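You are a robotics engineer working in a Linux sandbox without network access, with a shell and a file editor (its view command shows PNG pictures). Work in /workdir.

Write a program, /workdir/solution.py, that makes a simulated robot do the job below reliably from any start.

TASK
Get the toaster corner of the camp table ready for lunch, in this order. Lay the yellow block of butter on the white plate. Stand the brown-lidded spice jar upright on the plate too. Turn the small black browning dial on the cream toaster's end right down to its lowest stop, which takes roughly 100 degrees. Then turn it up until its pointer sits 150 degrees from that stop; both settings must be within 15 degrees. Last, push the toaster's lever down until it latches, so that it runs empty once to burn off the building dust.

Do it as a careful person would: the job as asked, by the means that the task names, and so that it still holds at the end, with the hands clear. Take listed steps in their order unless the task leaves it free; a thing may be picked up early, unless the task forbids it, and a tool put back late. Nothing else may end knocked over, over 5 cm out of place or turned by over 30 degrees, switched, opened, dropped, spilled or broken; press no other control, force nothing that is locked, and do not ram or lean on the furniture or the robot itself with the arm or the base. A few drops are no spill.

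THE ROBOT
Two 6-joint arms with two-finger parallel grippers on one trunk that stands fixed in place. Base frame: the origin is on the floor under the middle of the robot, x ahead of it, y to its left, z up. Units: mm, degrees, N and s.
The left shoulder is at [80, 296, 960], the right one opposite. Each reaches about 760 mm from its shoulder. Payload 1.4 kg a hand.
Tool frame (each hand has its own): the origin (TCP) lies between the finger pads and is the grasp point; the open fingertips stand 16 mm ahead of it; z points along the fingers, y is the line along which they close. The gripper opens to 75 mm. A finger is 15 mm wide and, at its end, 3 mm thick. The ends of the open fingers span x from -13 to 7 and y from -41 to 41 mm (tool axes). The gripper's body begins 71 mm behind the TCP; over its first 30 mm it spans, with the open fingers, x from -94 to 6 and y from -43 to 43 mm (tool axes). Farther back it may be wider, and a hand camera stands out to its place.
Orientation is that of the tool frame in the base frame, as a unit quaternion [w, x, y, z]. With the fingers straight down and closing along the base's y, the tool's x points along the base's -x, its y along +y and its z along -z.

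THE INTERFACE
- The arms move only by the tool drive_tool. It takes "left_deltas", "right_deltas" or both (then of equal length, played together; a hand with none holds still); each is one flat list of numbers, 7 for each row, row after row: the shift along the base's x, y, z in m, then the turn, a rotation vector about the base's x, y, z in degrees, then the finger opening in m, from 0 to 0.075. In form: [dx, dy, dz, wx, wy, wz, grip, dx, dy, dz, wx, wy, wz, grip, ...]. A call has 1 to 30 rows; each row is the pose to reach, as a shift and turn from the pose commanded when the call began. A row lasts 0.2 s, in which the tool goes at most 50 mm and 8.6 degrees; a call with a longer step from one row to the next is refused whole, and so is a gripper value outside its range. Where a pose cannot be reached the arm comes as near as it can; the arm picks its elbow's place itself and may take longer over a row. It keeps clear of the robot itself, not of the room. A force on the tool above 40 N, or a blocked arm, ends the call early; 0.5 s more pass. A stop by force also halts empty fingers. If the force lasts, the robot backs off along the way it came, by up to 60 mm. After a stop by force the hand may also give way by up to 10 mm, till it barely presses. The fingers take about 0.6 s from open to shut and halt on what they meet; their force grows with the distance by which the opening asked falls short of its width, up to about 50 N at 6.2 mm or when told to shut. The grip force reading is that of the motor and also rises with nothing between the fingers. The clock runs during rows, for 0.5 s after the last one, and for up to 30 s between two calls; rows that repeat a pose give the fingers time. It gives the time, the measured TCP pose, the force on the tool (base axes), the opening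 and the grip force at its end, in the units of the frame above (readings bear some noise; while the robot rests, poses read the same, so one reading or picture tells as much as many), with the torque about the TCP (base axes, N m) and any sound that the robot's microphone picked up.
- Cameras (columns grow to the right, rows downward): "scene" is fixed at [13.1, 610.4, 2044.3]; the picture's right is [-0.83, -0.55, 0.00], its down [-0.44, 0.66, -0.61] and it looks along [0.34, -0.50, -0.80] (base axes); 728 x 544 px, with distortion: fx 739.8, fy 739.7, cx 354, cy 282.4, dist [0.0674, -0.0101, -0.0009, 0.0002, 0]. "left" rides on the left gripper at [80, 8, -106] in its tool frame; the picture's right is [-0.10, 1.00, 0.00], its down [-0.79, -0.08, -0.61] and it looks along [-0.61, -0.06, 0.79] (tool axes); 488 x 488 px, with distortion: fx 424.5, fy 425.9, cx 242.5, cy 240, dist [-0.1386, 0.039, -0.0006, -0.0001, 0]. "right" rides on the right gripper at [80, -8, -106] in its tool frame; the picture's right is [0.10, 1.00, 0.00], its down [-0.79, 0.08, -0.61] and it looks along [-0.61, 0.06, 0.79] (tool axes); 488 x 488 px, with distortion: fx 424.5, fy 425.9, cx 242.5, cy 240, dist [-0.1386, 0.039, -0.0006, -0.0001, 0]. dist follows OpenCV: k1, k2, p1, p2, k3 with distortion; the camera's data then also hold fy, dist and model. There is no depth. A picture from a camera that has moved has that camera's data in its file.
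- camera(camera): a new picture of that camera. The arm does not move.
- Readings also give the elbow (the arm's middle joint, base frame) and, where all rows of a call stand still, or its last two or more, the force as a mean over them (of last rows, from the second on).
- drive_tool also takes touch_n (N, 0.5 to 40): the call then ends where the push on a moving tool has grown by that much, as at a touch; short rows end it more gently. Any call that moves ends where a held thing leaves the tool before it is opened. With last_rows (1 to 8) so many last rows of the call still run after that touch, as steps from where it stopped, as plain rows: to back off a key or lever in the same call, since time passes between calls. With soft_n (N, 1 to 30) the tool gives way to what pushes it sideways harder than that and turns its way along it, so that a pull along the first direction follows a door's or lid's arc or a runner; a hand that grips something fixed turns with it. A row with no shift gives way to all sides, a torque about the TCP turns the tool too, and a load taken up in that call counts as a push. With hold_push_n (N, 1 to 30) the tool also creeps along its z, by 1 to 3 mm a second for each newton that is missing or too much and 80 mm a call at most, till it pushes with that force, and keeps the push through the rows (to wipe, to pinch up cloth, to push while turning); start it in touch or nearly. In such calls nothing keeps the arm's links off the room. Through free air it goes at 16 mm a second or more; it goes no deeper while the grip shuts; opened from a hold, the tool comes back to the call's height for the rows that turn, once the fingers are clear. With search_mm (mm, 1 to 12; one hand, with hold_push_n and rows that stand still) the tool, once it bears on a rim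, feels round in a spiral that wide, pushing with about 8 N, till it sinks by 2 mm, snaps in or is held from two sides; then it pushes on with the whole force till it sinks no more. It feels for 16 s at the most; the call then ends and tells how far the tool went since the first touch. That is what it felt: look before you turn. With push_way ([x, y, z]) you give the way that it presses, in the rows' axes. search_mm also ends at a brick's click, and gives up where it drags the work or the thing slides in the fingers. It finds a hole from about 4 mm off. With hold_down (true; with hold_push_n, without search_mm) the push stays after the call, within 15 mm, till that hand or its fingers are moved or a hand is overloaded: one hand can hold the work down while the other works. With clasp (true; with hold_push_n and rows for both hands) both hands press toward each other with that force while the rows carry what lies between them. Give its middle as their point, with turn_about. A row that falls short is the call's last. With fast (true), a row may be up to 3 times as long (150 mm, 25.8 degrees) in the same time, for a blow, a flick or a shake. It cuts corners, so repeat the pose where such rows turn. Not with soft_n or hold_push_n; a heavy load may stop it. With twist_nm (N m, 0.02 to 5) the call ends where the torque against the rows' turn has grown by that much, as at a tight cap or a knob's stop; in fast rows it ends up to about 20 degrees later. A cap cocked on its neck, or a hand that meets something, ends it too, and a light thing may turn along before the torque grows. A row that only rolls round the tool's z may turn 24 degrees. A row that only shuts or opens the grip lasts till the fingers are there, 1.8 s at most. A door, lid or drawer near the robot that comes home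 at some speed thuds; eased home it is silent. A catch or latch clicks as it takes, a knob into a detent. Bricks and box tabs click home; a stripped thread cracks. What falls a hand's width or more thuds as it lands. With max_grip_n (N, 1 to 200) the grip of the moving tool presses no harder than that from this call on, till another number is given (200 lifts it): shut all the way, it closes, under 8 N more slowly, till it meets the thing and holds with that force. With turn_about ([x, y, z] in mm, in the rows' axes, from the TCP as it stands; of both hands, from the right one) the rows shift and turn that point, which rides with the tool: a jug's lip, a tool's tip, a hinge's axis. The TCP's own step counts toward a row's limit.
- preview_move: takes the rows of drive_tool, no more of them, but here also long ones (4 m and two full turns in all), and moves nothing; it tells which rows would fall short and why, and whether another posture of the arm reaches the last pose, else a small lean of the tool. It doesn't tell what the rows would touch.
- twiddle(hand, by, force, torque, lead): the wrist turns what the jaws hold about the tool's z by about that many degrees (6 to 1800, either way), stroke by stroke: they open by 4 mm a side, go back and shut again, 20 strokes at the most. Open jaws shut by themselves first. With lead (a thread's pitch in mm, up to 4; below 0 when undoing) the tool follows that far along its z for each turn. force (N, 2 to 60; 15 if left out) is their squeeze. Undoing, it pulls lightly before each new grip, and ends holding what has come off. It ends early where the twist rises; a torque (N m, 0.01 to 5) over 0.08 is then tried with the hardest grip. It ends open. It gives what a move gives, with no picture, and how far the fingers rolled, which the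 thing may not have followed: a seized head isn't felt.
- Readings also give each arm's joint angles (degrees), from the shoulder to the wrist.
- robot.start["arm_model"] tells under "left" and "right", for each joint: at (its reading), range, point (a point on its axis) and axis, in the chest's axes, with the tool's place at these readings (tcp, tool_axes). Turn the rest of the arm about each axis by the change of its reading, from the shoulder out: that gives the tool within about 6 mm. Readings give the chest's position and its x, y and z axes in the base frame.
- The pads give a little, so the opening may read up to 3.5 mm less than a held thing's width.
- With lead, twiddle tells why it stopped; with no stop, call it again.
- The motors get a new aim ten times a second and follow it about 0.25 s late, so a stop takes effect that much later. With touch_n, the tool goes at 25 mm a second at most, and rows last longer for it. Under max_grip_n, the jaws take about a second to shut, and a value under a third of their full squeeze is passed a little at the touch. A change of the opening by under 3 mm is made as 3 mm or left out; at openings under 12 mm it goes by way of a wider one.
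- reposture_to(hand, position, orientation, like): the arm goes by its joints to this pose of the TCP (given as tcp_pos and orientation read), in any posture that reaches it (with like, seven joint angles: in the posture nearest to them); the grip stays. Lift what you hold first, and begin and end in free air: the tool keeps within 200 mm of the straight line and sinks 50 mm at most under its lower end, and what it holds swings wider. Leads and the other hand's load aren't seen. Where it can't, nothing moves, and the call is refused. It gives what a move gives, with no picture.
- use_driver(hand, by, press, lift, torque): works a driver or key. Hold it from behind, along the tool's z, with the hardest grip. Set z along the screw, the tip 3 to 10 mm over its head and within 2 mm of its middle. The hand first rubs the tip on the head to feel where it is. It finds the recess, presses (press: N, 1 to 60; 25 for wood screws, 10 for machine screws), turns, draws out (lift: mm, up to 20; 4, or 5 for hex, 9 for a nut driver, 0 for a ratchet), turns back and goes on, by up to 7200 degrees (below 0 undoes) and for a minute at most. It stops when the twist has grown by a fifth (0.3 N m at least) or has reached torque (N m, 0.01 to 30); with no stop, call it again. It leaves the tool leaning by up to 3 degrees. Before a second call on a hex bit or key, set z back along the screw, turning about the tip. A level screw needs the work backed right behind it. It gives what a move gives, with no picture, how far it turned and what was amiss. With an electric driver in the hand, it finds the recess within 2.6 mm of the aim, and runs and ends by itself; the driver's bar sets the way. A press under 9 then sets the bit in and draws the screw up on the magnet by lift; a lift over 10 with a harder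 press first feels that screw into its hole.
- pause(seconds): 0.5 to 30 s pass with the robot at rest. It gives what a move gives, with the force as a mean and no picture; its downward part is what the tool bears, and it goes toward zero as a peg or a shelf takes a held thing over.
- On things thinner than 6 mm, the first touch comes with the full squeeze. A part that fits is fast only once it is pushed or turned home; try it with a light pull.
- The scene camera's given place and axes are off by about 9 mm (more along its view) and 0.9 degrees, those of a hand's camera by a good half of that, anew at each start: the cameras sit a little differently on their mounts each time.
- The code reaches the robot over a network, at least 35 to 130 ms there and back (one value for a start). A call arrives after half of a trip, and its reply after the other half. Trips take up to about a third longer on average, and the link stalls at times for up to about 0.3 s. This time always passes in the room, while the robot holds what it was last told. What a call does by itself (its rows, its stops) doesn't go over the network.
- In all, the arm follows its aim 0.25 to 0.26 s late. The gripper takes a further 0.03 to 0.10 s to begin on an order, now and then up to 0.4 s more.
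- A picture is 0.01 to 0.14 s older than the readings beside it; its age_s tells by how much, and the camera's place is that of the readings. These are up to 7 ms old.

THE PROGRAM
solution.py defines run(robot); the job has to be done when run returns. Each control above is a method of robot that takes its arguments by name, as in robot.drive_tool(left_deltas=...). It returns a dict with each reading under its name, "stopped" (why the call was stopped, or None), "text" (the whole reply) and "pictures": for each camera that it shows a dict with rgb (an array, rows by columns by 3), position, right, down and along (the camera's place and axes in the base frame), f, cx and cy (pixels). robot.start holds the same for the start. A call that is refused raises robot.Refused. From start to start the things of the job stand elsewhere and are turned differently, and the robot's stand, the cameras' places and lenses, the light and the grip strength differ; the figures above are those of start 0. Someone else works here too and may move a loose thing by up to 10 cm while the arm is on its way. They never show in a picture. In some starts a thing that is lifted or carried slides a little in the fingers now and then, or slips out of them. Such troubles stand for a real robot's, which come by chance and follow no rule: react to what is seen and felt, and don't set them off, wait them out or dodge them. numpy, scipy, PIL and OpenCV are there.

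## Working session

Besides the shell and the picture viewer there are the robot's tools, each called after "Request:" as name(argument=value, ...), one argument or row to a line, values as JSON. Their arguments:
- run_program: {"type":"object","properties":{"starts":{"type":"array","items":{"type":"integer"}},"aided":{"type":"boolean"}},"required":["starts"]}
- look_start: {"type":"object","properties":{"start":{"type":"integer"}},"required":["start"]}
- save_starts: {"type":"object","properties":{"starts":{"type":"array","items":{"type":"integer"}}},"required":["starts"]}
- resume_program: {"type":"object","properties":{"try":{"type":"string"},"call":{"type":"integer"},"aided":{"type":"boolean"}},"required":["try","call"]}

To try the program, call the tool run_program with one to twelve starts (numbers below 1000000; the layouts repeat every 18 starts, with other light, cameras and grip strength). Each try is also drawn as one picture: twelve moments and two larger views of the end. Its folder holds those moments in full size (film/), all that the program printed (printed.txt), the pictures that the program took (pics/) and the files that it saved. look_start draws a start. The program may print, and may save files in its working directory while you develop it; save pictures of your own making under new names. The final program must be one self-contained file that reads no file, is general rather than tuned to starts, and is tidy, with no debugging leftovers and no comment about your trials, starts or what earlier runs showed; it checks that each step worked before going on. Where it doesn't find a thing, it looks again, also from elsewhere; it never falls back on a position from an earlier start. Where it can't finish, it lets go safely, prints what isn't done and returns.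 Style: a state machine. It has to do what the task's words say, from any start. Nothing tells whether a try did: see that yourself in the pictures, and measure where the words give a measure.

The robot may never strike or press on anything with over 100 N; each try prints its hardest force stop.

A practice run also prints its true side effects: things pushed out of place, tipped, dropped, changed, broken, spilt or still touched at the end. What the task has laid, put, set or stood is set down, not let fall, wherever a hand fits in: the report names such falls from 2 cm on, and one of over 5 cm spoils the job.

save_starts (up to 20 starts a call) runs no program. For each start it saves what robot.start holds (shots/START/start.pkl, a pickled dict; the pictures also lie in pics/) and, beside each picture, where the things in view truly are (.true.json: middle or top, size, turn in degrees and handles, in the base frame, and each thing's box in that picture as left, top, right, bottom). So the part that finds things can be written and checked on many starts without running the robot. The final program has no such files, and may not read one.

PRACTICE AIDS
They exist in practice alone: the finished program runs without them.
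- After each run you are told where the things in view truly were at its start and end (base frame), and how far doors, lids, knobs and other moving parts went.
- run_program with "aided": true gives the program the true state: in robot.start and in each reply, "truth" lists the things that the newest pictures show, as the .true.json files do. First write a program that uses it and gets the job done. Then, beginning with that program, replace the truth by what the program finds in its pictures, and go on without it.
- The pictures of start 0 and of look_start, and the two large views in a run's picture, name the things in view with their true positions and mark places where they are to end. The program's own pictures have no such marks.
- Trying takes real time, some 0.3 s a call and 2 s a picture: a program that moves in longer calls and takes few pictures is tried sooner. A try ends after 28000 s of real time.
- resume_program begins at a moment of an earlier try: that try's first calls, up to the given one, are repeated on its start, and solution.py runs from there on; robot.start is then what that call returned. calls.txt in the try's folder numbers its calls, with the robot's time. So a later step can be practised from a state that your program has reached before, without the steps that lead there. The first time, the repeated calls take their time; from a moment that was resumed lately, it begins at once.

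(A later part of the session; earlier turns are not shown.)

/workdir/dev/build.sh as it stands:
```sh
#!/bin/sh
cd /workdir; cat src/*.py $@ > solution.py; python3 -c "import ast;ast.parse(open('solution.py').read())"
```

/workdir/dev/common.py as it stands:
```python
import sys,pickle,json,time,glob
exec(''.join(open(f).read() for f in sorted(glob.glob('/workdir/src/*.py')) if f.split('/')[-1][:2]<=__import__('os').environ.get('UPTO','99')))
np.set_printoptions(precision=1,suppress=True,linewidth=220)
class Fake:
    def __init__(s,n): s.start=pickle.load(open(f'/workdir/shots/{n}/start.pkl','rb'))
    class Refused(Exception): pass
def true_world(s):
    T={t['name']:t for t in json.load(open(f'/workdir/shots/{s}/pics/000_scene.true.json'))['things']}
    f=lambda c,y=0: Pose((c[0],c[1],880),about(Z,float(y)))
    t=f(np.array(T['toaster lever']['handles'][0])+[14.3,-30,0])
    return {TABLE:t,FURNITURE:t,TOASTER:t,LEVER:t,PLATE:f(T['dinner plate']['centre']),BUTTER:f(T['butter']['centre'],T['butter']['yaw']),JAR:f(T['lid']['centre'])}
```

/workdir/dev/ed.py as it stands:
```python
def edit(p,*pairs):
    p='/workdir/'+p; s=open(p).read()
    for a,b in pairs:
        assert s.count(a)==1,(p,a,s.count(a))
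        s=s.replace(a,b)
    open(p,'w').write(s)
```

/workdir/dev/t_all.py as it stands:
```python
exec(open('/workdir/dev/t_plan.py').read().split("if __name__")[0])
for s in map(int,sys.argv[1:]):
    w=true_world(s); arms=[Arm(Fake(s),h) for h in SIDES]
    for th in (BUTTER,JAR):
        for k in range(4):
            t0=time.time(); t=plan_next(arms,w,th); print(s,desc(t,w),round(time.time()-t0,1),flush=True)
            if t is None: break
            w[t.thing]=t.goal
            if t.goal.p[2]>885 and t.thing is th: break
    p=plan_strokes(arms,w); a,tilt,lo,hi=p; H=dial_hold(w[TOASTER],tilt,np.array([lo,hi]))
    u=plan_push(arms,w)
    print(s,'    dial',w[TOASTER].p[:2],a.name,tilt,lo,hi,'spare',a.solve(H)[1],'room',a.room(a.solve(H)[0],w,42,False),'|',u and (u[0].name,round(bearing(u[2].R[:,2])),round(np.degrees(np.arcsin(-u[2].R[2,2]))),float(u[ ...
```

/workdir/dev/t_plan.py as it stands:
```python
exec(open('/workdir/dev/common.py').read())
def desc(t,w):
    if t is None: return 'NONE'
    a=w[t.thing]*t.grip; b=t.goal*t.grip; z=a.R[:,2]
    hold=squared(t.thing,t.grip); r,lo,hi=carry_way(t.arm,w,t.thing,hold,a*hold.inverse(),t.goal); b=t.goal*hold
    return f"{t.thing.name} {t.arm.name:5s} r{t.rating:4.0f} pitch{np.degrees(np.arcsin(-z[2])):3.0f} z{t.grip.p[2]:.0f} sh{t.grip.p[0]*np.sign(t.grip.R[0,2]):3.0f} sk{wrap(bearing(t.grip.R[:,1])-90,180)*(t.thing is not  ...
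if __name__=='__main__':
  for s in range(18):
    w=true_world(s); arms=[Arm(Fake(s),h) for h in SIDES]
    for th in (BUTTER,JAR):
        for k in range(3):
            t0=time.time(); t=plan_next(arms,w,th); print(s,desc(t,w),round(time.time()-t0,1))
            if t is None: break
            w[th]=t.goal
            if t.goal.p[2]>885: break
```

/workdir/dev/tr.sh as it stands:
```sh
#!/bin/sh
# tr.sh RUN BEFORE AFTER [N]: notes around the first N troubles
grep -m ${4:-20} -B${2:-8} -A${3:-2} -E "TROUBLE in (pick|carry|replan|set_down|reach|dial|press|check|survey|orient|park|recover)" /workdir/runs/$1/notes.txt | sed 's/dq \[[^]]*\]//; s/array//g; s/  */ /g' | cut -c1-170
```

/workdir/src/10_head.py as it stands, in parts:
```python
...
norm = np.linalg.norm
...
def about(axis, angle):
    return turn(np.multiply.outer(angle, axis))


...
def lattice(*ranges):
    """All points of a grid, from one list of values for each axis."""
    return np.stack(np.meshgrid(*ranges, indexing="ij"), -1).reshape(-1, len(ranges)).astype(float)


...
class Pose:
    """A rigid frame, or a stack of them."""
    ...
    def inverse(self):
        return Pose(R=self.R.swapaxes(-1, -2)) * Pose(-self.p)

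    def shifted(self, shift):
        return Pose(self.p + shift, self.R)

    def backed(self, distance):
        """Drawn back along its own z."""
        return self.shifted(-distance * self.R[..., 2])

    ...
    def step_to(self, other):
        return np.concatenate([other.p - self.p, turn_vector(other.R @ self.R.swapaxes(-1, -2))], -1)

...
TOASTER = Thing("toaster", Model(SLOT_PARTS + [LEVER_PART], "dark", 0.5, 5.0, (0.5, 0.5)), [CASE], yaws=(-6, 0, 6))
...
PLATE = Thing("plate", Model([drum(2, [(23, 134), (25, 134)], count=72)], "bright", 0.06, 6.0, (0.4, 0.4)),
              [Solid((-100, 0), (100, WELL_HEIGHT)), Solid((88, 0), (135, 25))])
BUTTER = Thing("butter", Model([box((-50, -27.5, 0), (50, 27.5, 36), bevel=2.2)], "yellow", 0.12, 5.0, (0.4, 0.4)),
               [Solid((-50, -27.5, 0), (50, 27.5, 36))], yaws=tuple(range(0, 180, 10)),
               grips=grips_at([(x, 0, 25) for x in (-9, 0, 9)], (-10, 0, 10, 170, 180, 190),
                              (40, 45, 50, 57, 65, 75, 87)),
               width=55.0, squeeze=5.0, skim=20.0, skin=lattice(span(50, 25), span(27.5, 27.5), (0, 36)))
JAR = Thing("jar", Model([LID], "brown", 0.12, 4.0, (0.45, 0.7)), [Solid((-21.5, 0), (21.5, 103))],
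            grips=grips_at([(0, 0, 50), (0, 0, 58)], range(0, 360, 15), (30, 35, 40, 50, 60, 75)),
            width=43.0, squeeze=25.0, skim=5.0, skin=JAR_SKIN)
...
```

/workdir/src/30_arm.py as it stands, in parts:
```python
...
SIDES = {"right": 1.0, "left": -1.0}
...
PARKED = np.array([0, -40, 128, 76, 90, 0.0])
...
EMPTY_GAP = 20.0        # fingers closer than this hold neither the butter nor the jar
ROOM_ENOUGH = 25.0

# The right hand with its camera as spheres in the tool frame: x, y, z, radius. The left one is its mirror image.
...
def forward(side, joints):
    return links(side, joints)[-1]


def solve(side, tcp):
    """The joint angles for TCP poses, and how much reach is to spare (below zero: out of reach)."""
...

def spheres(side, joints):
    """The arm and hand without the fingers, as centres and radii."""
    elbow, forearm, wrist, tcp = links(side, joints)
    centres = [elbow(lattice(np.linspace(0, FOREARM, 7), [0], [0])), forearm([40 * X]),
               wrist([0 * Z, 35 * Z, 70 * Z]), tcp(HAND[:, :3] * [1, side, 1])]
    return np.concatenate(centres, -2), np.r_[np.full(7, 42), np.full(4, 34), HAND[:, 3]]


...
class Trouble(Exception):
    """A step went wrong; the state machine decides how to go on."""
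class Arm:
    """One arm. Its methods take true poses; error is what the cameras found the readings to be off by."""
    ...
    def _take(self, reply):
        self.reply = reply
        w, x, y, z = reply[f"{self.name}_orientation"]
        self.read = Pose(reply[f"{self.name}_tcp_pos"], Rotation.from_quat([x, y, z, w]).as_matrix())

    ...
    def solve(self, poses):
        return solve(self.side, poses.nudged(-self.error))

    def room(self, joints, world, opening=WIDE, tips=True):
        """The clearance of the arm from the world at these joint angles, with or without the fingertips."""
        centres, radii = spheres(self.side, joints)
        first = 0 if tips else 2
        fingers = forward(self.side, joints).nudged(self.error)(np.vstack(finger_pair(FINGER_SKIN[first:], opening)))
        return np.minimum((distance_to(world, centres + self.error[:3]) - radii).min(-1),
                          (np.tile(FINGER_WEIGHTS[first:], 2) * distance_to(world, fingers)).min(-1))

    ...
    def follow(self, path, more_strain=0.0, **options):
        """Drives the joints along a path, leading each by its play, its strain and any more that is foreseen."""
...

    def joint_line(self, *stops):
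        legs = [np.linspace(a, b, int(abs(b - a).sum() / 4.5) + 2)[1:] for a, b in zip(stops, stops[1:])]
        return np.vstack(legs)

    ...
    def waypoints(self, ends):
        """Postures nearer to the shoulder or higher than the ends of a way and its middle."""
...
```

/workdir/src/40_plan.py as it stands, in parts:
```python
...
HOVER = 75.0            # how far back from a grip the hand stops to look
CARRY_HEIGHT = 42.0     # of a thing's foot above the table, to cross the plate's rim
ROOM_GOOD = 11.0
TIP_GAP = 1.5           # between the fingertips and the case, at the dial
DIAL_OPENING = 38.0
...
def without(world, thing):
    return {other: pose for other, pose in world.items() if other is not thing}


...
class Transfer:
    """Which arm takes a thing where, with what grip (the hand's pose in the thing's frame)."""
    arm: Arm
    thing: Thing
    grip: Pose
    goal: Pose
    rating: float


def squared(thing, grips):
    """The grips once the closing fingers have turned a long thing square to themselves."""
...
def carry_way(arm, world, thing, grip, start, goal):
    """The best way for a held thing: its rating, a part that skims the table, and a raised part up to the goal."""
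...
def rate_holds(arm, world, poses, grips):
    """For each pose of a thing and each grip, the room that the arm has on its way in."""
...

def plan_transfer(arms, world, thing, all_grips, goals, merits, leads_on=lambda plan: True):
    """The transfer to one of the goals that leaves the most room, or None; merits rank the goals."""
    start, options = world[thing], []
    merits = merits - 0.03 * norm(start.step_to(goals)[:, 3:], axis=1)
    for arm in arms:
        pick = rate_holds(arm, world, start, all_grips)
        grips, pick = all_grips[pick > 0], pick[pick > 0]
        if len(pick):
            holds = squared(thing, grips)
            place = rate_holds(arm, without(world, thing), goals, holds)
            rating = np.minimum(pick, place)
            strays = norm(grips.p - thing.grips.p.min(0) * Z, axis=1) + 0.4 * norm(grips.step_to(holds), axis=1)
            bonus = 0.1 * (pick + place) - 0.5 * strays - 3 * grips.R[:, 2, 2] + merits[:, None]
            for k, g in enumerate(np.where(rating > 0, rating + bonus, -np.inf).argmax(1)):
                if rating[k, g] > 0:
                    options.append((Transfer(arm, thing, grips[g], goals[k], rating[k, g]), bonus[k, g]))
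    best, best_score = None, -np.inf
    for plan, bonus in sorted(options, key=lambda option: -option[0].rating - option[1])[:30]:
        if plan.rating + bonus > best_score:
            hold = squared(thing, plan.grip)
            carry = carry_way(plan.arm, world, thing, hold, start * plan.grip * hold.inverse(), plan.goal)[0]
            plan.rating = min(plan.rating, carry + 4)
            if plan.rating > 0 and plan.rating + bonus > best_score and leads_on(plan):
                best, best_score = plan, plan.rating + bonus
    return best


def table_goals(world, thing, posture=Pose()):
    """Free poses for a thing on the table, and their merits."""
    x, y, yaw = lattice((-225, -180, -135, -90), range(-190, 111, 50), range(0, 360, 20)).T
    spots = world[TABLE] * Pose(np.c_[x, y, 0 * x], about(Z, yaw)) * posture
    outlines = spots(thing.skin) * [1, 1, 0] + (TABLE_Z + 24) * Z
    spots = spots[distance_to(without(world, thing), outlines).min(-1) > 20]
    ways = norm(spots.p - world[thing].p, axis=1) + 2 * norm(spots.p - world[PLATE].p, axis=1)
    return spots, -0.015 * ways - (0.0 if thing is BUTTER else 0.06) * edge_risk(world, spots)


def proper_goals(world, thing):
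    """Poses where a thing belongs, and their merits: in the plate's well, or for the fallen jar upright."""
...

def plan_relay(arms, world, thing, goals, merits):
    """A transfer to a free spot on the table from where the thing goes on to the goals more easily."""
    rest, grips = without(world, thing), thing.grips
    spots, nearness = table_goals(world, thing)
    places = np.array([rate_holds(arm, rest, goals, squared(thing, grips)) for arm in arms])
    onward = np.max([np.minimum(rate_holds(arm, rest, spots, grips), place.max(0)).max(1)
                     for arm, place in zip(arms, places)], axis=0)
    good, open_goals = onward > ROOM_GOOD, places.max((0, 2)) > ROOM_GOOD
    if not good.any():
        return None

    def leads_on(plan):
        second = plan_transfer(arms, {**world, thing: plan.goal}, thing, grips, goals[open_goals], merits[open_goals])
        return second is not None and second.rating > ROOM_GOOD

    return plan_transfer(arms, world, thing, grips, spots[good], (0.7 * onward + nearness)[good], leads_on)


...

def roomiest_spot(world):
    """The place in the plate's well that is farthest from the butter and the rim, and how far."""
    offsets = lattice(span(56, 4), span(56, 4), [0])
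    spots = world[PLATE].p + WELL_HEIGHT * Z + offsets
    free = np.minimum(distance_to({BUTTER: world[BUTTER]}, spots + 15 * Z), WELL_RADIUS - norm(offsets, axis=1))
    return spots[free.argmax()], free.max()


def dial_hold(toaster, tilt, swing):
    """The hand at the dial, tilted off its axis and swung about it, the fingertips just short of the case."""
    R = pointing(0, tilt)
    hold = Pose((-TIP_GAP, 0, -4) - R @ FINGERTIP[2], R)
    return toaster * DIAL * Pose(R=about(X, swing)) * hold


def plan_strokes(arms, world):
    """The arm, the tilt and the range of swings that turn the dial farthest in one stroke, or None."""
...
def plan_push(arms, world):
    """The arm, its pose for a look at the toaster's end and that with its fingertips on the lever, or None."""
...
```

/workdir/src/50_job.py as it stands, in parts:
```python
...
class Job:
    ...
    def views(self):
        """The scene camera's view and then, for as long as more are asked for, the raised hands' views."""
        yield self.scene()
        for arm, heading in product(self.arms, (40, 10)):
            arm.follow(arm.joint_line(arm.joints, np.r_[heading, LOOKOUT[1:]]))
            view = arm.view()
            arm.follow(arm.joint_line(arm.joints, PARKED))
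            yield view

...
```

```bash
cd /workdir; python3 - <<'E'
exec(open('dev/ed.py').read())
edit('src/40_plan.py',
('''def plan_transfer(arms, world, thing, all_grips, goals, merits, leads_on=lambda plan: True):''',
 '''def plan_transfer(arms, world, thing, all_grips, goals, merits, sequel=lambda plan: ROOM_ENOUGH):'''),
('''    """The transfer to one of the goals that leaves the most room, or None; merits rank the goals."""''',
 '''    """The transfer with the most room to one of the goals, or None; merits rank those, sequel rates what follows."""'''),
('''            if plan.rating > 0 and plan.rating + bonus > best_score and leads_on(plan):
                best, best_score = plan, plan.rating + bonus
''','''            if plan.rating > max(best_score - bonus, 0):
                plan.rating = min(plan.rating, sequel(plan))
            if plan.rating > max(best_score - bonus, 0):
                best, best_score = plan, plan.rating + bonus
'''),
('''    def leads_on(plan):''','''    def sequel(plan):'''),
('''        return second is not None and second.rating > ROOM_GOOD
''','''        return 0.0 if second is None else second.rating if second.rating < ROOM_GOOD else ROOM_ENOUGH
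'''),
('''nearness)[good], leads_on)''','''nearness)[good], sequel)'''))
E
python3 dev/t_all.py 1 3 17 2>&1 | cut -c1-200; dev/tr.sh 017_start5 8 6 2
```

```text
1 butter right r   9 pitch 57 z25 sh -0 sk-10 head   41->   60 sp  59,  15 at('TABLE', array([576.3, -70. ])) way  8 low4 high2 h20 gate177 32.2
1 butter right r   9 pitch 45 z25 sh -9 sk  0 head   60->   50 sp  62,  19 at[-21.4  18. ] way  5 low3 high11 h42 gate182 28.5
1 jar left  r  19 pitch 40 z50 sh  0 sk -0 head  -15->  -15 sp  82, 161 at[ 28. -24.] way 20 low6 high8 h42 gate122 0.4
1     dial [666.3 -30. ] right 32 20.0 67.5 spare [ 62.2 112.4] room [8.9 7.1] | ('right', 0, 15, 39.0, 29.0)
3 butter left  r  17 pitch 50 z25 sh -0 sk 10 head  -68->  -60 sp  21, 101 at('TABLE', array([491.3,  30. ])) way 13 low5 high1 h20 gate50 5.2
3 butter left  r  21 pitch 50 z25 sh -0 sk  0 head  -60->  -20 sp 101, 107 at[ 9.6 26.3] way 24 low1 high11 h42 gate50 0.3
3 jar left  r  25 pitch 35 z58 sh  0 sk -0 head  -30->   45 sp  54,  89 at[-20. -32.] way 21 low11 high7 h42 gate144 0.4
3     dial [716.3  20. ] right 30 25.0 72.5 spare [ 8.8 53.7] room [4.4 2.6] | ('left', 0, 12, 33.0, 26.0)
17 jar right r  25 pitch 35 z58 sh  0 sk  0 head    0->    0 sp 145, 120 at('TABLE', array([ 576.3, -120. ])) way 25 low9 high1 h5 gate185 2.7
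17 butter right r  21 pitch 45 z25 sh -0 sk  0 head   41->   20 sp  75,  70 at('TABLE', array([531.3,  30. ])) way 25 low7 high1 h20 gate140 5.8
17 butter left  r  21 pitch 50 z25 sh -0 sk  0 head   20->   20 sp  38, 160 at[-9.6 26.3] way 20 low1 high11 h42 gate140 0.5
17 jar left  r  18 pitch 35 z58 sh  0 sk -0 head  -45->  -30 sp  18, 178 at[ 20. -32.] way 15 low9 high7 h42 gate159 0.3
17     dial [666.3  20. ] right 32 20.0 67.5 spare [38.8 94.8] room [8.9 7.1] | ('left', -5, 25, 32.0, 26.0)
[34] l t83 n2 at [485. 161. 917.] off [-0.6 -0.3 0.9 0. -0. 0.1] strain [-0.1 -0.7 -0.7 -1.5 -0.1 -0. ] F [ 0. -0. 0.] gap 52.3 5.2
[35] l t84 n2 at [488. 161. 912.] off [ 1.8 -0. 2.7 -0.2 -0.4 0.1] strain [-0. -0.5 -0.4 -1.5 -0.1 -0. ] F [0. 0. 2.] gap 52.3 5.5
[36] l t85 n2 at [489. 159. 911.] off [ 3.2 -2.3 6.6 -0.4 -1.4 -0.3] strain [-0.2 0.1 -0.3 -0.8 -0.1 0.1] F [0. 1. 3.] gap 52.3 5.7
[37] l t86 n3 at [489. 161. 911.] off [ 3.6 -0.5 7.1 -0.4 -1.3 -0.1] strain [-0.1 0.7 -0.1 -0.2 0. 0.3] F [-2. -1. 5.] gap 52.3 5.5
[38] HELD lowered butter centre-tcp [-12.2 -14.9 -6.8] tilt 0 foot [886.0, 922.0] box None gap 52.3
[39] l t88 n2 at [489. 161. 908.] off [-0.1 0.2 -2.7 0.2 0.4 -0. ] strain [-0.1 0.3 0. -0.4 0.1 0.3] F [-0. -1. 3.] gap 74.9 0.1
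[40] l t90 n9 at [440. 178. 966.] off [-0.3 -0. -2.7 -0.2 -0.1 0.3] strain [-0.1 0.4 -0.8 0.5 0. -0. ] F [ 4. -2. 0.] gap 74.9 0.1
[40] == PARK
[40] TROUBLE in park the left arm finds no clear way
[40] == RECOVER
[41] l t91 n2 at [440. 178. 966.] off [-0. 0. -0.1 0. 0. 0. ] strain [-0.1 0.4 -0.8 0.5 0. -0. ] F [ 3. -1. -1.] gap 74.9 0.0
[42] l t94 n11 at [ 394. 195. 1033.] off [-0.6 0.5 0.1 0.1 -0. 0.1] strain [-0. 0.1 -0.1 -0.1 -0.2 -0.1] F [ 0. -1. -2.] gap 74.9 0.1
[42] == PARK
[42] TROUBLE in park the left arm finds no clear way
[42] == RECOVER
[43] l t95 n2 at [ 394. 195. 1033.] off [-0. -0.3 0. 0. -0. -0.1] strain [-0.1 0.1 -0.1 -0.1 -0.2 -0. ] F [-0. -0. -2.] gap 74.9 0.2
[44] l t98 n11 at [ 347. 211. 1101.] off [-1.2 0.2 1.1 -0.1 -0.1 0.1] strain [-0.1 0.3 0. -0.2 -0.1 -0.2] F [ 1. -2. -1.] gap 74.9 0.0
[44] == PARK
[45] l t103 n22 at [180. 313. 995.] off [-0.7 0.4 -0.2 0.1 -0.2 0.2] strain [ 0. 0.6 -0.2 -0.1 -0.2 -0.3] F [2. 1. 3.] gap 74.9 0.1
[45] == SURVEY
```

```bash
cd /workdir; python3 - <<'E'
import re
p='/workdir/src/40_plan.py'; s=open(p).read()
a=s.index('def plan_transfer('); b=s.index('def table_goals(')
s=s[:a]+'''def rate_transfer(plan, world):
    """The least room that a transfer and its sequel leave, from the way in to the way out."""
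    arm, thing, start = plan.arm, plan.thing, world[plan.thing]
    hold = squared(thing, plan.grip)
    rating = min(rate_holds(arm, world, start, plan.grip[None])[0],
                 rate_holds(arm, without(world, thing), plan.goal, hold[None])[0],
                 carry_way(arm, world, thing, hold, start * plan.grip * hold.inverse(), plan.goal)[0] + 4)
    return min(rating, rate_transfer(plan.sequel, {**world, thing: plan.goal})) if plan.sequel else rating


def plan_transfer(arms, world, thing, all_grips, goals, merits, plan_sequel=None):
    """The transfer to one of the goals that leaves the most room, or None; merits rank the goals."""
    start, options = world[thing], []
    merits = merits - 0.03 * norm(start.step_to(goals)[:, 3:], axis=1)
    for arm in arms:
        pick = rate_holds(arm, world, start, all_grips)
        grips, pick = all_grips[pick > 0], pick[pick > 0]
        if len(pick):
            holds = squared(thing, grips)
            place = rate_holds(arm, without(world, thing), goals, holds)
            rating = np.minimum(pick, place)
            strays = norm(grips.p - thing.grips.p.min(0) * Z, axis=1) + 0.4 * norm(grips.step_to(holds), axis=1)
            bonus = 0.1 * (pick + place) - 0.5 * strays - 3 * grips.R[:, 2, 2] + merits[:, None]
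            for k, g in enumerate(np.where(rating > 0, rating + bonus, -np.inf).argmax(1)):
                if rating[k, g] > 0:
                    options.append((Transfer(arm, thing, grips[g], goals[k], rating[k, g]), bonus[k, g]))
    best, best_score = None, -np.inf
    for plan, bonus in sorted(options, key=lambda option: -option[0].rating - option[1])[:30]:
        needed = max(best_score - bonus, 0)
        if plan.rating > needed:
            plan.rating = rate_transfer(plan, world)
        if plan.rating > needed and plan_sequel:
            plan.sequel = plan_sequel({**world, thing: plan.goal})
            plan.rating = min(plan.rating, rating_of(plan.sequel))
        if plan.rating > needed:
            best, best_score = plan, plan.rating + bonus
            if plan.sequel and plan.rating > ROOM_GOOD + 2:
                break
    return best


'''+s[b:]
a=s.index('def plan_relay('); b=s.index('def roomiest_spot(')
s=s[:a]+'''def plan_route(arms, world, thing, goals, merits):
    """A transfer to one of the goals, or to a spot on the table from where it goes on with more room, or None."""
    rest, grips = without(world, thing), thing.grips
    direct = plan_transfer(arms, world, thing, grips, goals, merits)
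    if rating_of(direct) > ROOM_GOOD:
        return direct
    spots, nearness = table_goals(world, thing)
    places = np.array([rate_holds(arm, rest, goals, squared(thing, grips)) for arm in arms])
    onward = np.max([np.minimum(rate_holds(arm, rest, spots, grips), place.max(0)).max(1)
                     for arm, place in zip(arms, places)], axis=0)
    needed = rating_of(direct) + 3
    good, within = onward > needed, places.max((0, 2)) > needed
    relay = plan_transfer(arms, world, thing, grips, spots[good], (0.7 * onward + nearness)[good],
                          lambda world: plan_transfer(arms, world, thing, grips, goals[within], merits[within]))
    return relay if rating_of(relay) > needed else direct


def plan_next(arms, world, thing):
    """The next transfer that gets a thing toward where it belongs, or None. It may take the jar out of the way."""
    goals = proper_goals(world, thing)
    plan = plan_route(arms, world, thing, *goals)
    if thing is not BUTTER or rating_of(plan) > ROOM_GOOD:
        return plan
    needed = rating_of(plan) + 3
    unhindered = plan_route(arms, without(world, JAR), thing, *goals)
    if rating_of(unhindered) < needed:
        return plan
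    spots, nearness = table_goals(world, JAR)
    ratings = {place: rate_transfer(unhindered, {**world, JAR: Pose(place)}) for place in set(map(tuple, spots.p))}
    rating = np.array([ratings[tuple(place)] for place in spots.p])
    clearing = plan_transfer(arms, world, JAR, JAR.grips, spots[rating > needed], (rating + nearness)[rating > needed])
    return clearing if rating_of(clearing) > needed else plan


'''+s[b:]
s=s.replace('''    rating: float


def squared''','''    rating: float               # the least room on the way, or reach to spare
    sequel: "Transfer" = None   # the second leg of a relay


def rating_of(plan):
    return plan.rating if plan else 0.0


def squared''')
s=s.replace('''    start, options = world[thing], []
''','''    if not len(merits):
        return None
    start, options = world[thing], []
''')
open(p,'w').write(s)
E
(python3 dev/t_all.py 1 3 5 7 9 11 13 15 17 > /tmp/a1.txt 2>&1 &  python3 dev/t_all.py 0 2 4 6 8 10 12 14 16 > /tmp/a0.txt 2>&1; wait); cat /tmp/a0.txt /tmp/a1.txt | sort -n -s -k1,1 | grep -v dial | sed 's/array//' | cut -c1-170
```

```text
0 butter left  r  20 pitch 50 z25 sh -0 sk  0 head   11->   10 sp  27, 175 at[-4.9 27.6] way 19 low4 high10 h42 gate123 0.4
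0 jar right r  25 pitch 35 z58 sh  0 sk  0 head   30->   75 sp 139,  56 at[  8. -36.] way 23 low9 high7 h42 gate125 0.2
1 jar right r  25 pitch 35 z58 sh  0 sk  0 head    0->    0 sp 161, 150 at('TABLE', ([ 576.3, -220. ])) way 24 low11 high1 h5 gate185 47.9
1 butter right r  17 pitch 45 z25 sh -0 sk  0 head   51->   20 sp  99,  98 at('TABLE', ([531.3, -20. ])) way 25 low9 high1 h20 gate140 6.9
1 butter left  r  17 pitch 50 z25 sh -0 sk-10 head   10->   20 sp  23, 153 at[-9.6 26.3] way 13 low2 high12 h42 gate122 0.4
1 jar right r  25 pitch 30 z58 sh  0 sk  0 head   15->   75 sp 171,  39 at[ 20. -32.] way 22 low11 high7 h42 gate149 0.1
2 butter right r  19 pitch 57 z25 sh -0 sk  0 head   54->   20 sp 104,  54 at('TABLE', ([486.3,  30. ])) way 25 low9 high1 h20 gate95 4.5
2 butter left  r  21 pitch 50 z25 sh -0 sk  0 head   20->   20 sp  69, 160 at[-9.6 26.3] way 24 low1 high11 h42 gate95 0.3
2 jar left  r  19 pitch 40 z50 sh  0 sk -0 head  -30->  -30 sp  57, 162 at[ 20. -32.] way 21 low11 high7 h42 gate142 0.3
3 butter left  r  19 pitch 45 z25 sh -9 sk  0 head  -78->  -20 sp  22,  71 at('TABLE', ([581.3,  30. ])) way 15 low13 high1 h20 gate140 5.2
3 butter left  r  21 pitch 50 z25 sh -0 sk  0 head  -20->  -20 sp  42, 107 at[ 9.6 26.3] way 24 low1 high11 h42 gate140 0.3
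3 jar left  r  25 pitch 35 z58 sh  0 sk -0 head  -30->   45 sp  54,  89 at[-20. -32.] way 21 low11 high7 h42 gate144 0.4
4 butter left  r  21 pitch 50 z25 sh  0 sk  0 head  -13->  -10 sp 102, 153 at[ 4.9 27.6] way 24 low3 high11 h42 gate61 0.4
4 jar right r  25 pitch 35 z58 sh  0 sk  0 head   60->   45 sp 108,  50 at[ -8. -36.] way 23 low4 high8 h42 gate140 0.4
5 butter left  r  21 pitch 50 z25 sh  0 sk  0 head  -56->  -20 sp  69, 173 at[ 9.6 26.3] way 24 low2 high12 h42 gate97 0.4
5 jar right r  25 pitch 35 z58 sh  0 sk  0 head   30->   45 sp 101, 127 at[-20. -32.] way 22 low9 high7 h42 gate123 0.4
6 butter right r  17 pitch 65 z25 sh  0 sk  0 head   67->   20 sp  67,  37 at('TABLE', ([531.3, -70. ])) way 25 low11 high1 h20 gate140 3.6
6 butter right r  21 pitch 50 z25 sh  0 sk  0 head   20->   40 sp 101,  38 at[-18.   21.4] way 24 low1 high11 h42 gate140 0.3
6 jar right r  19 pitch 40 z50 sh  0 sk  0 head    0->    0 sp 181,  35 at[ 24. -28.] way 18 low9 high7 h42 gate192 0.3
7 butter right r  21 pitch 45 z25 sh -0 sk  0 head  -12->  -20 sp  92, 104 at('TABLE', ([491.3, -70. ])) way 25 low5 high1 h20 gate50 3.3
7 butter left  r  21 pitch 50 z25 sh -0 sk  0 head  -20->  -20 sp  53,  82 at[ 9.6 26.3] way 23 low1 high11 h42 gate50 0.3
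7 jar right r  25 pitch 35 z58 sh  0 sk  0 head    0->   45 sp 137,  61 at[-20. -32.] way 22 low10 high8 h42 gate206 0.3
8 butter left  r  21 pitch 50 z25 sh -0 sk  0 head   27->   20 sp  43, 160 at[-9.6 26.3] way 24 low2 high12 h42 gate83 0.3
8 jar left  r  19 pitch 40 z50 sh  0 sk -0 head  -30->  -30 sp  75, 162 at[ 20. -32.] way 21 low9 high7 h42 gate141 0.2
9 butter right r  21 pitch 50 z25 sh  0 sk  0 head   36->   40 sp 122,  35 at[-18.   21.4] way 21 low5 high11 h42 gate46 0.4
9 jar right r  19 pitch 40 z50 sh  0 sk  0 head    0->    0 sp 160,  31 at[ 24. -28.] way 15 low8 high8 h42 gate142 0.3
10 butter left  r  21 pitch 50 z25 sh  0 sk  0 head  -14->  -10 sp  84, 177 at[ 4.9 27.6] way 23 low2 high10 h42 gate58 0.6
10 jar right r  25 pitch 35 z58 sh  0 sk  0 head   15->   45 sp 176, 103 at[ -8. -36.] way 21 low9 high7 h42 gate108 0.2
11 butter right r  13 pitch 65 z25 sh  0 sk  0 head  -29->  -20 sp  30,  57 at('TABLE', ([441.3, -20. ])) way  9 low1 high7 h42 gate147 3.0
11 butter left  r  21 pitch 50 z25 sh  0 sk  0 head  -20->  -20 sp 118, 158 at[ 9.6 26.3] way 24 low1 high11 h42 gate50 0.6
11 jar right r  25 pitch 35 z58 sh  0 sk  0 head   30->   45 sp 131,  81 at[-20. -32.] way 22 low8 high8 h42 gate154 0.4
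12 butter left  r  19 pitch 57 z25 sh  0 sk  0 head  -78->  -20 sp  74,  78 at[ 9.6 26.3] way 24 low2 high12 h42 gate28 0.3
12 jar left  r  25 pitch 35 z58 sh  0 sk -0 head  -30->   45 sp  54,  89 at[-20. -32.] way 21 low11 high7 h42 gate147 0.4
13 butter left  r  21 pitch 50 z25 sh -0 sk  0 head  -58->  -10 sp 121, 147 at[ 4.9 27.6] way 24 low2 high12 h42 gate21 0.4
13 jar right r  25 pitch 30 z58 sh  0 sk  0 head   45->   45 sp  93,  35 at[ -8. -36.] way 21 low4 high8 h42 gate122 0.3
14 butter left  r  15 pitch 45 z25 sh -9 sk  0 head  -13->  -10 sp 143, 122 at[ 4.9 27.6] way 24 low2 high12 h42 gate122 0.4
14 jar right r  25 pitch 35 z58 sh  0 sk  0 head   45->   45 sp 182,  64 at[ -8. -36.] way 22 low7 high7 h42 gate151 0.4
15 butter left  r  21 pitch 50 z25 sh  0 sk  0 head  -81->  -20 sp  84, 138 at[ 9.6 26.3] way 24 low3 high13 h42 gate25 0.4
15 jar right r  25 pitch 35 z58 sh  0 sk  0 head   45->   45 sp 149,  91 at[-20. -32.] way 22 low4 high8 h42 gate129 0.3
16 butter left  r  17 pitch 50 z25 sh -0 sk 10 head  -75->  -20 sp  28, 145 at[ 9.6 26.3] way 16 low2 high16 h42 gate80 0.3
16 jar right r  25 pitch 35 z58 sh  0 sk  0 head   45->   45 sp 153, 103 at[-20. -32.] way 21 low8 high8 h42 gate117 0.2
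17 jar right r  25 pitch 35 z58 sh  0 sk  0 head    0->    0 sp 145, 120 at('TABLE', ([ 576.3, -120. ])) way 25 low9 high1 h5 gate185 14.6
17 butter right r  21 pitch 45 z25 sh -0 sk  0 head   41->   20 sp  75,  70 at('TABLE', ([531.3,  30. ])) way 25 low7 high1 h20 gate140 6.1
17 butter left  r  21 pitch 50 z25 sh -0 sk  0 head   20->   20 sp  38, 160 at[-9.6 26.3] way 20 low1 high11 h42 gate140 0.4
17 jar left  r  18 pitch 35 z58 sh  0 sk -0 head  -45->  -30 sp  18, 178 at[ 20. -32.] way 15 low9 high7 h42 gate159 0.2
```

```bash
cd /workdir; cat > /tmp/t2.py <<'E'
exec(open('/workdir/dev/t_plan.py').read().split("if __name__")[0])
L=pickle.load(open('runs/017_start5/log.pkl','rb'))
w=true_world(5); a=Arm(Fake(5),'left')
w[BUTTER]=Pose(w[PLATE].p+[9.6,26.3,6],about(Z,-20.))
for i in (40,42,44):
    e=L[i-1]; a._take(e['reply']); a.error=e['error']
    ends=np.array([a.joints,PARKED]); print(i,a.error,a.room(ends,w),[ (t.name,a.room(ends,{t:w[t]})) for t in w])
    res=[]
    for vias in [[]]+[[v] for v in a.waypoints(ends)]:
        path=a.joint_line(a.joints,*vias,PARKED); r=a.room(path,w); res.append((round(r.min(),1),int(r.argmin()),len(r)))
    print(res)
    path=a.joint_line(a.joints,PARKED); print(a.room(path,w)); 
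E
python3 /tmp/t2.py; grep -n "locate" runs/017_start5/notes.txt | head -12
```

```text
40 [ 4.1 12.5  7.7  0.3 -0.7  3. ] [11.2 45.4] [('table', array([104.1, 213.8])), ('furniture', array([11.2, 45.4])), ('toaster', array([208.4, 452.4])), ('lever', array([222.9, 461.7])), ('plate', array([ 94.9, 224.4])), ('butter', array([ 67.8, 266.4])), ('jar', array([367.1, 524.6]))]
[(np.float64(-57.4), 14, 30), (np.float64(-57.4), 15, 31), (np.float64(-52.7), 19, 36), (np.float64(-45.9), 21, 42), (np.float64(-44.9), 14, 30), (np.float64(-46.0), 15, 31), (np.float64(-31.8), 20, 38), (np.float64(-30.3), 17, 34), (np.float64(-28.2), 16, 31), (np.float64(-16.9), 18, 33), (np.float64(-15.6), 25, 37), (np.float64(-13.5), 22, 31), (np.float64(-3.8), 13, 31), (np.float64(-57.4), 14, 31), (np.float64(-57.4), 14, 30), (np.float64(-50.5), 14, 33), (np.float64(-54.0), 16, 41), (np.float64(-42.2), 14, 30), (np.float64(-40.7), 14, 30), (np.float64(-35.9), 14, 39), (np.float64(-34.0), 15, 35), (np.float64(-33.0), 15, 31), (np.float64(-30.4), 13, 40), (np.float64(-27.4), 15, 44), (np.float64(-57.4), 14, 31)]
[ 10.2   7.4  -0.1  -7.4 -14.5 -21.4 -25.9 -30.9 -40.4 -44.1 -44.8 -45.5 -49.7 -53.3 -57.4 -47.3 -37.7 -30.4 -25.1 -27.7 -26.9 -22.5 -29.5 -18.3  -7.2   4.1  15.3  26.6  36.8  45.4]
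42 [ 4.1 12.5  7.7  0.3 -0.7  3. ] [ 2.7 45.4] [('table', array([177.3, 213.8])), ('furniture', array([ 2.7, 45.4])), ('toaster', array([271.2, 452.4])), ('lever', array([282.2, 461.7])), ('plate', array([177. , 224.4])), ('butter', array([183.4, 266.4])), ('jar', array([402.8, 524.6]))]
[(np.float64(-46.8), 9, 25), (np.float64(-46.8), 10, 26), (np.float64(-29.2), 13, 32), (np.float64(-29.7), 23, 43), (np.float64(-30.6), 10, 25), (np.float64(-16.0), 13, 28), (np.float64(-6.5), 7, 37), (np.float64(-13.7), 17, 25), (np.float64(-5.5), 5, 26), (np.float64(-6.5), 3, 33), (np.float64(-5.6), 5, 29), (np.float64(-5.7), 4, 27), (np.float64(-6.3), 2, 33), (np.float64(-46.8), 9, 26), (np.float64(-44.0), 9, 26), (np.float64(-31.7), 6, 27), (np.float64(-33.6), 12, 38), (np.float64(-32.2), 10, 26), (np.float64(-26.4), 7, 26), (np.float64(-26.1), 9, 29), (np.float64(-22.7), 7, 30), (np.float64(-46.8), 9, 26)]
[ -5.4 -13.3 -17.2 -20.5 -22.7 -27.5 -31.9 -37.  -39.4 -46.8 -37.8 -28.2 -20.  -21.5 -24.2 -19.6 -20.2 -23.8 -13.6  -3.3   7.2  17.7  28.2  37.6  45.4]
44 [ 4.1 12.5  7.7  0.3 -0.7  3. ] [-4.6 45.4] [('table', array([256.3, 213.8])), ('furniture', array([-4.6, 45.4])), ('toaster', array([342.7, 452.4])), ('lever', array([351.8, 461.7])), ('plate', array([254. , 224.4])), ('butter', array([266.9, 266.4])), ('jar', array([450.9, 524.6]))]
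[(np.float64(-10.3), 8, 22), (np.float64(-10.3), 9, 23), (np.float64(-2.0), 18, 32), (np.float64(-0.9), 0, 22), (np.float64(2.6), 0, 27), (np.float64(0.4), 0, 22), (np.float64(1.1), 0, 27), (np.float64(1.6), 0, 28), (np.float64(-10.3), 8, 23), (np.float64(-10.3), 8, 22), (np.float64(-7.5), 1, 23), (np.float64(-2.9), 0, 23), (np.float64(-3.4), 1, 25), (np.float64(-1.5), 0, 30), (np.float64(-10.3), 8, 23)]
[ -4.4  -4.5  -4.8  -4.8  -3.3 -10.1  -2.3  -7.2 -10.3  -2.8  -2.5   5.7  -2.3   3.8   2.8  -4.9   3.3  12.3  21.5  30.7  38.6  45.4]
5:[4]   locate dark 3 (array([630.4, -70.7, 886.4]), -0.1, [0.9, 0.96])
6:[5]   locate dark 3 (array([630.3, -70.4, 880.3]), -0.1, [0.9, 0.96])
9:[7]   locate dark 4 (array([618.1, -71.8, 885. ]), 0.3, [1.0, 0.95])
14:[11]   locate dark 4 (array([612.9, -75.2, 863.7]), -2.5, [1.0, 0.94])
18:[14]   locate dark 3 (array([630.3, -70.4, 880.3]), -0.1, [0.9, 0.96])
19:[14]   locate bright 1 (array([476.3, 139. , 889.4]), 0.0, [0.7, 0.92])
20:[14]   locate brown 1 (array([ 409.7, -224.8,  883.1]), -0.3, [1.0, 0.97])
21:[14]   locate yellow 1 (array([445.4, -97.7, 879.7]), 124.4, [1.0, 0.93])
24:[17]   locate yellow 1 (array([ 448. , -106. ,  871.9]), 124.0, [1.0, 0.92])
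28:[20]   locate yellow 1 (array([446.1, -96.8, 881.8]), 124.2, [1.0, 0.8])
35:[26]   locate bright 1 (array([476.3, 139. , 889.4]), 0.2, [0.7, 0.92])
36:[26]   locate brown 1 None
```

```bash
cd /workdir; python3 - <<'E'
p='/workdir/src/30_arm.py'; s=open(p).read()
a=s.index('    def joint_line(')
s=s[:a]+'''    def way(self, start, goal, world):
        """A path of joint angles that keeps about as clear of the world as its ends do, or None."""
        ends = np.array([start, goal])
        start_room, goal_room = self.room(ends, world, self.opening)
        wanted = min(start_room - 2, max(goal_room - 2, 0), ROOM_ENOUGH)
        best, best_room = None, min(wanted, ROOM_GOOD) - 1
        for via in sorted([goal, *self.waypoints(ends)], key=lambda via: abs(ends - via).sum().round(3)):
            path = joint_line(start, via, goal)
            room = self.room(path, world, self.opening).min()
            if room >= wanted:
                return path
            if room > best_room:
                best, best_room = path, room
        return best

    def waypoints(self, ends):
        """Postures that are drawn in, raised or swung to the robot's middle from the ends and middle of a way."""
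        out, up = lattice((0, -50, -110, -180), (0, 50, 110)).T
        inner = ends[:, 0].max()
        for joints in (*ends, ends.mean(0), PARKED):
            for heading in {joints[0], inner, inner + 12}:
                tcp = forward(self.side, np.r_[heading, joints[1:]])
                vias, spare = solve(self.side, tcp.shifted(np.c_[out, 0 * out, up] @ about(Z, self.side * heading).T))
                yield from vias[spare > 10]

    def travel(self, goal, world):
        """Takes the empty hand to these joint angles, clear of the world."""
        path = self.way(self.joints, goal, world)
        if path is None:
            raise Trouble(f"the {self.name} arm finds no clear way")
        self.aim = self.joints + self.slack + np.clip(self.strain, -1, 1)   # a free hand bears no load
        self.follow(path)
'''
s=s.replace('''def spheres(side''','''def joint_line(*stops):
    legs = [np.linspace(a, b, int(np.ceil(abs(b - a).sum() / 4.5)) + 1)[1:] for a, b in zip(stops, stops[1:])]
    return np.vstack([*legs, stops[-1]])


def spheres(side''')
s=s.replace("ROOM_ENOUGH = 25.0\n","ROOM_GOOD, ROOM_ENOUGH = 11.0, 25.0\n")
open(p,'w').write(s)
exec(open('dev/ed.py').read())
edit('src/40_plan.py',("ROOM_GOOD = 11.0\n",""))
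p='/workdir/src/50_job.py'; s=open(p).read(); s=s.replace('arm.joint_line(','joint_line('); open(p,'w').write(s)
E
cat > dev/t_way.py <<'E'
exec(open('/workdir/dev/t_plan.py').read().split("if __name__")[0])
def chk(tag,a,pose,w,back=False):
    q=a.solve(pose)[0]; t0=time.time(); e=(q,PARKED) if back else (PARKED,q); p=a.way(*e,w)
    print('  ',tag,a.name,'ends',a.room(np.array(e),w),'NONE' if p is None else (len(p),len(joint_line(*e)),round(float(a.room(p,w).min()),1)),round(time.time()-t0,1),flush=True)
for s in map(int,sys.argv[1:]):
    w=true_world(s); arms=[Arm(Fake(s),h) for h in SIDES]; print(s)
    for a in arms: a.error=np.array([4,8*-a.side,0,0,0,3*-a.side])
    for th in (BUTTER,JAR):
        for k in range(4):
            t=plan_next(arms,w,th)
            if t is None: print('   NONE');break
            chk('pick '+t.thing.name,t.arm,(w[t.thing]*t.grip).backed(HOVER),w)
            w[t.thing]=t.goal
            chk('leave',t.arm,(t.goal*squared(t.thing,t.grip)).backed(HOVER),w,True)
            if t.goal.p[2]>885 and t.thing is th: break
    a,tilt,lo,hi=plan_strokes(arms,w); chk('dial',a,dial_hold(w[TOASTER],tilt,(lo+hi)/2).backed(HOVER),w)
    a,look,push=plan_push(arms,w); chk('lever',a,look,w); chk('leave',a,push.shifted(18*Z).backed(HOVER),w,True)
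E
(python3 dev/t_way.py 3 5 7 9 11 13 15 17 > /tmp/a1.txt 2>&1 &  python3 dev/t_way.py 0 2 4 6 8 10 12 14 16 > /tmp/a0.txt 2>&1; wait); cat /tmp/a0.txt /tmp/a1.txt | tr '\n' '|' | sed 's/  */ /g; s/|\([0-9]\)/\n\1/g; s/ ends//g' 
```

```text
0| pick butter left [47.8 71.5] (74, 73, 42.6) 0.0| leave left [65. 47.8] (38, 37, 42.3) 0.0| pick jar right [163.8 47.3] (32, 32, 47.3) 0.0| leave right [ 87.4 163.8] (61, 61, 91.4) 0.0| dial right [163.8 37.9] (56, 56, 37.9) 0.0| lever right [163.8 80.2] (62, 62, 80.2) 0.0| leave right [155.5 163.8] (62, 62, 157.1) 0.0
2| pick butter right [183.8 36.8] (47, 46, 36.8) 0.0| leave right [ 91.3 183.8] (53, 52, 98.3) 0.0| pick butter left [114.2 79.6] (65, 65, 66.2) 0.0| leave left [ 71.3 114.2] (40, 39, 27.4) 0.0| pick jar left [114.2 90.7] (59, 59, 73.3) 0.0| leave left [ 47.3 114.2] (37, 37, 44.0) 0.0| dial right [183.8 37.9] (62, 62, 37.9) 0.0| lever left [114.2 79.6] (57, 57, 42.7) 0.0| leave left [137.9 114.2] (55, 55, 46.4) 0.0
4| pick butter left [114.2 79.6] (55, 55, 79.6) 0.0| leave left [ 79.6 114.2] (30, 30, 37.2) 0.0| pick jar right [183.8 48.8] (53, 53, 48.8) 0.0| leave right [ 87.4 183.8] (52, 52, 91.9) 0.0| dial right [183.8 37.9] (62, 62, 37.9) 0.0| lever left [114.2 61. ] (57, 57, 42.7) 0.0| leave left [ 97.5 114.2] (55, 55, 46.4) 0.0
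6| pick butter right [183.8 35.1] (53, 53, 27.3) 0.0| leave right [ 65. 183.8] (46, 46, 64.2) 0.0| pick butter right [183.8 59.8] (41, 41, 58.5) 0.0| leave right [ 79.6 183.8] (54, 54, 84.1) 0.0| pick jar right [183.8 90.7] (34, 34, 90.7) 0.0| leave right [ 83.3 183.8] (70, 70, 40.6) 0.0| dial right [183.8 42. ] (61, 61, 42.0) 0.0| lever right [183.8 72.1] (57, 57, 72.1) 0.0| leave right [149.2 183.8] (54, 54, 156.5) 0.0
8| pick butter left [114.2 33. ] (73, 73, 33.0) 0.0| leave left [ 71.3 114.2] (40, 39, 27.4) 0.0| pick jar left [114.2 90.7] (56, 56, 75.2) 0.0| leave left [ 47.3 114.2] (37, 37, 44.0) 0.0| dial right [183.8 37.9] (62, 62, 37.9) 0.0| lever left [114.2 79.6] (57, 57, 42.7) 0.0| leave left [137.9 114.2] (55, 55, 46.4) 0.0
10| pick butter left [96.8 79.6] (57, 57, 32.3) 0.0| leave left [79.6 96.8] (32, 32, 38.3) 0.0| pick jar right [183.8 60.5] (33, 33, 60.5) 0.0| leave right [ 93.3 183.8] (46, 46, 97.2) 0.0| dial right [183.8 37.9] (60, 60, 37.9) 0.0| lever right [183.8 77.5] (62, 62, 77.5) 0.0| leave right [119.9 183.8] (60, 60, 128.9) 0.0
12| pick butter left [158.7 91.3] (56, 56, 91.3) 0.0| leave left [ 34.2 158.7] (40, 40, 28.9) 0.0| pick jar left [158.7 95.2] (78, 78, 33.3) 0.0| leave left [ 68.2 158.7] (67, 67, 56.8) 0.0| dial right [213.2 30.4] (68, 68, 30.4) 0.0| lever left [158.7 76.8] (64, 64, 55.7) 0.0| leave left [116.5 158.7] (60, 60, 65.0) 0.0
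14| pick butter left [62.9 65.2] (44, 44, 42.5) 0.0| leave left [37.1 62.9] (23, 23, 29.5) 0.0| pick jar right [163.8 59.2] (40, 40, 59.0) 0.0| leave right [ 92. 163.8] (56, 56, 89.9) 0.0| dial left [62.9 43.3] (73, 73, 43.3) 0.0| lever left [62.9 82.2] (58, 57, 71.2) 0.0| leave left [147. 62.9] (57, 57, 25.4) 0.0
16| pick butter left [88.7 74.7] (63, 63, 74.7) 0.0| leave left [51.8 88.7] (41, 36, 41.2) 0.1| pick jar right [186.4 46.9] (47, 47, 46.9) 0.0| leave right [ 87.6 186.4] (47, 47, 91.7) 0.0| dial right [186.4 37.9] (58, 58, 37.9) 0.0| lever right [186.4 79.5] (60, 60, 79.5) 0.0| leave right [146. 186.4] (58, 58, 154.6) 0.0
3| pick butter left [158.7 74.7] (63, 63, 74.7) 0.0| leave left [ 79.6 158.7] (48, 48, 84.2) 0.0| pick butter left [158.7 79.6] (48, 48, 79.6) 0.0| leave left [ 29.1 158.7] (40, 39, 27.0) 0.0| pick jar left [158.7 95.2] (79, 79, 29.6) 0.0| leave left [ 68.2 158.7] (67, 67, 56.8) 0.0| dial right [213.2 30.4] (68, 68, 30.4) 0.0| lever left [158.7 76.8] (64, 64, 55.7) 0.0| leave left [116.5 158.7] (60, 60, 65.0) 0.0
5| pick butter left [45.5 91.3] (54, 53, 36.7) 0.0| leave left [37.9 45.5] (38, 32, 31.2) 0.1| pick jar right [164.5 68.1] (33, 33, 68.1) 0.0| leave right [ 87.4 166.7] (44, 44, 90.9) 0.0| dial right [166.7 37.9] (54, 54, 37.9) 0.0| lever right [166.7 82.2] (57, 57, 82.2) 0.0| leave right [158.5 166.7] (57, 57, 161.0) 0.0
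7| pick butter right [215.4 70.5] (55, 55, 70.5) 0.0| leave right [ 70.5 215.4] (61, 61, 70.6) 0.0| pick butter left [132.5 79.6] (57, 56, 79.6) 0.0| leave left [ 39.5 132.5] (41, 40, 27.2) 0.0| pick jar right [215.4 84.3] (35, 35, 84.3) 0.0| leave right [ 87.4 215.4] (51, 51, 91.8) 0.0| dial right [215.4 37.9] (62, 62, 37.9) 0.0| lever right [215.4 76.8] (60, 60, 76.8) 0.0| leave right [136.6 215.4] (57, 57, 143.1) 0.0
9| pick butter right [166.7 79.6] (27, 27, 78.9) 0.0| leave right [ 79.6 166.7] (55, 55, 84.0) 0.0| pick jar right [166.7 90.7] (32, 32, 90.7) 0.0| leave right [ 83.3 166.7] (72, 72, 33.9) 0.0| dial right [166.7 37.9] (54, 54, 37.9) 0.0| lever right [166.7 82.2] (57, 57, 82.2) 0.0| leave right [158.5 166.7] (57, 57, 161.0) 0.0
11| pick butter right [183.8 31.9] (61, 61, 31.9) 0.0| leave right [ 89.2 183.8] (63, 63, 62.7) 0.0| pick butter left [114.2 79.6] (49, 49, 79.6) 0.0| leave left [ 79.6 114.2] (33, 33, 47.9) 0.0| pick jar right [183.8 76.9] (31, 31, 76.9) 0.0| leave right [ 90.2 183.8] (49, 49, 94.3) 0.0| dial right [183.8 30. ] (68, 68, 30.0) 0.0| lever left [114.2 42.1] (60, 60, 40.7) 0.0| leave left [ 79.9 114.2] (58, 58, 45.4) 0.0
13| pick butter left [158.7 78.8] (47, 47, 78.8) 0.0| leave left [ 54.4 158.7] (31, 31, 38.1) 0.0| pick jar left [158.7 71.5] (73, 73, 54.6) 0.0| leave left [ 86.8 158.7] (68, 68, 48.0) 0.0| dial right [213.2 30.4] (68, 68, 30.4) 0.0| lever left [158.7 68.3] (67, 67, 53.9) 0.0| leave left [111.6 158.7] (64, 64, 64.1) 0.0
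15| pick butter left [88.7 74.9] (58, 57, 74.9) 0.0| leave left [42.3 88.7] (41, 35, 35.8) 0.1| pick jar right [186.4 81.4] (44, 44, 81.4) 0.0| leave right [ 87.4 186.4] (49, 49, 91.3) 0.0| dial right [186.4 37.9] (58, 58, 37.9) 0.0| lever right [186.4 79.5] (60, 60, 79.5) 0.0| leave right [154.5 186.4] (58, 58, 157.7) 0.0
17| pick jar right [183.8 97.1] (44, 44, 75.7) 0.0| leave right [ 81.4 183.8] (48, 48, 84.9) 0.0| pick butter right [183.8 57.3] (48, 48, 57.3) 0.0| leave right [ 70.5 183.8] (52, 52, 72.9) 0.0| pick butter left [114.2 79.6] (67, 67, 54.7) 0.0| leave left [ 71.3 114.2] (40, 39, 27.4) 0.0| pick jar left [114.2 81.4] (58, 58, 64.0) 0.0| leave left [ 42.3 114.2] (37, 37, 43.2) 0.0| dial right [183.8 37.9] (62, 62, 37.9) 0.0| lever left [114.2 79.6] (57, 57, 42.7) 0.0| leave left [137.9 114.2] (55, 55, 46.4) 0.0|
```

```bash
cd /workdir; dev/build.sh dev/rec.py
```

```text
(no output)
```

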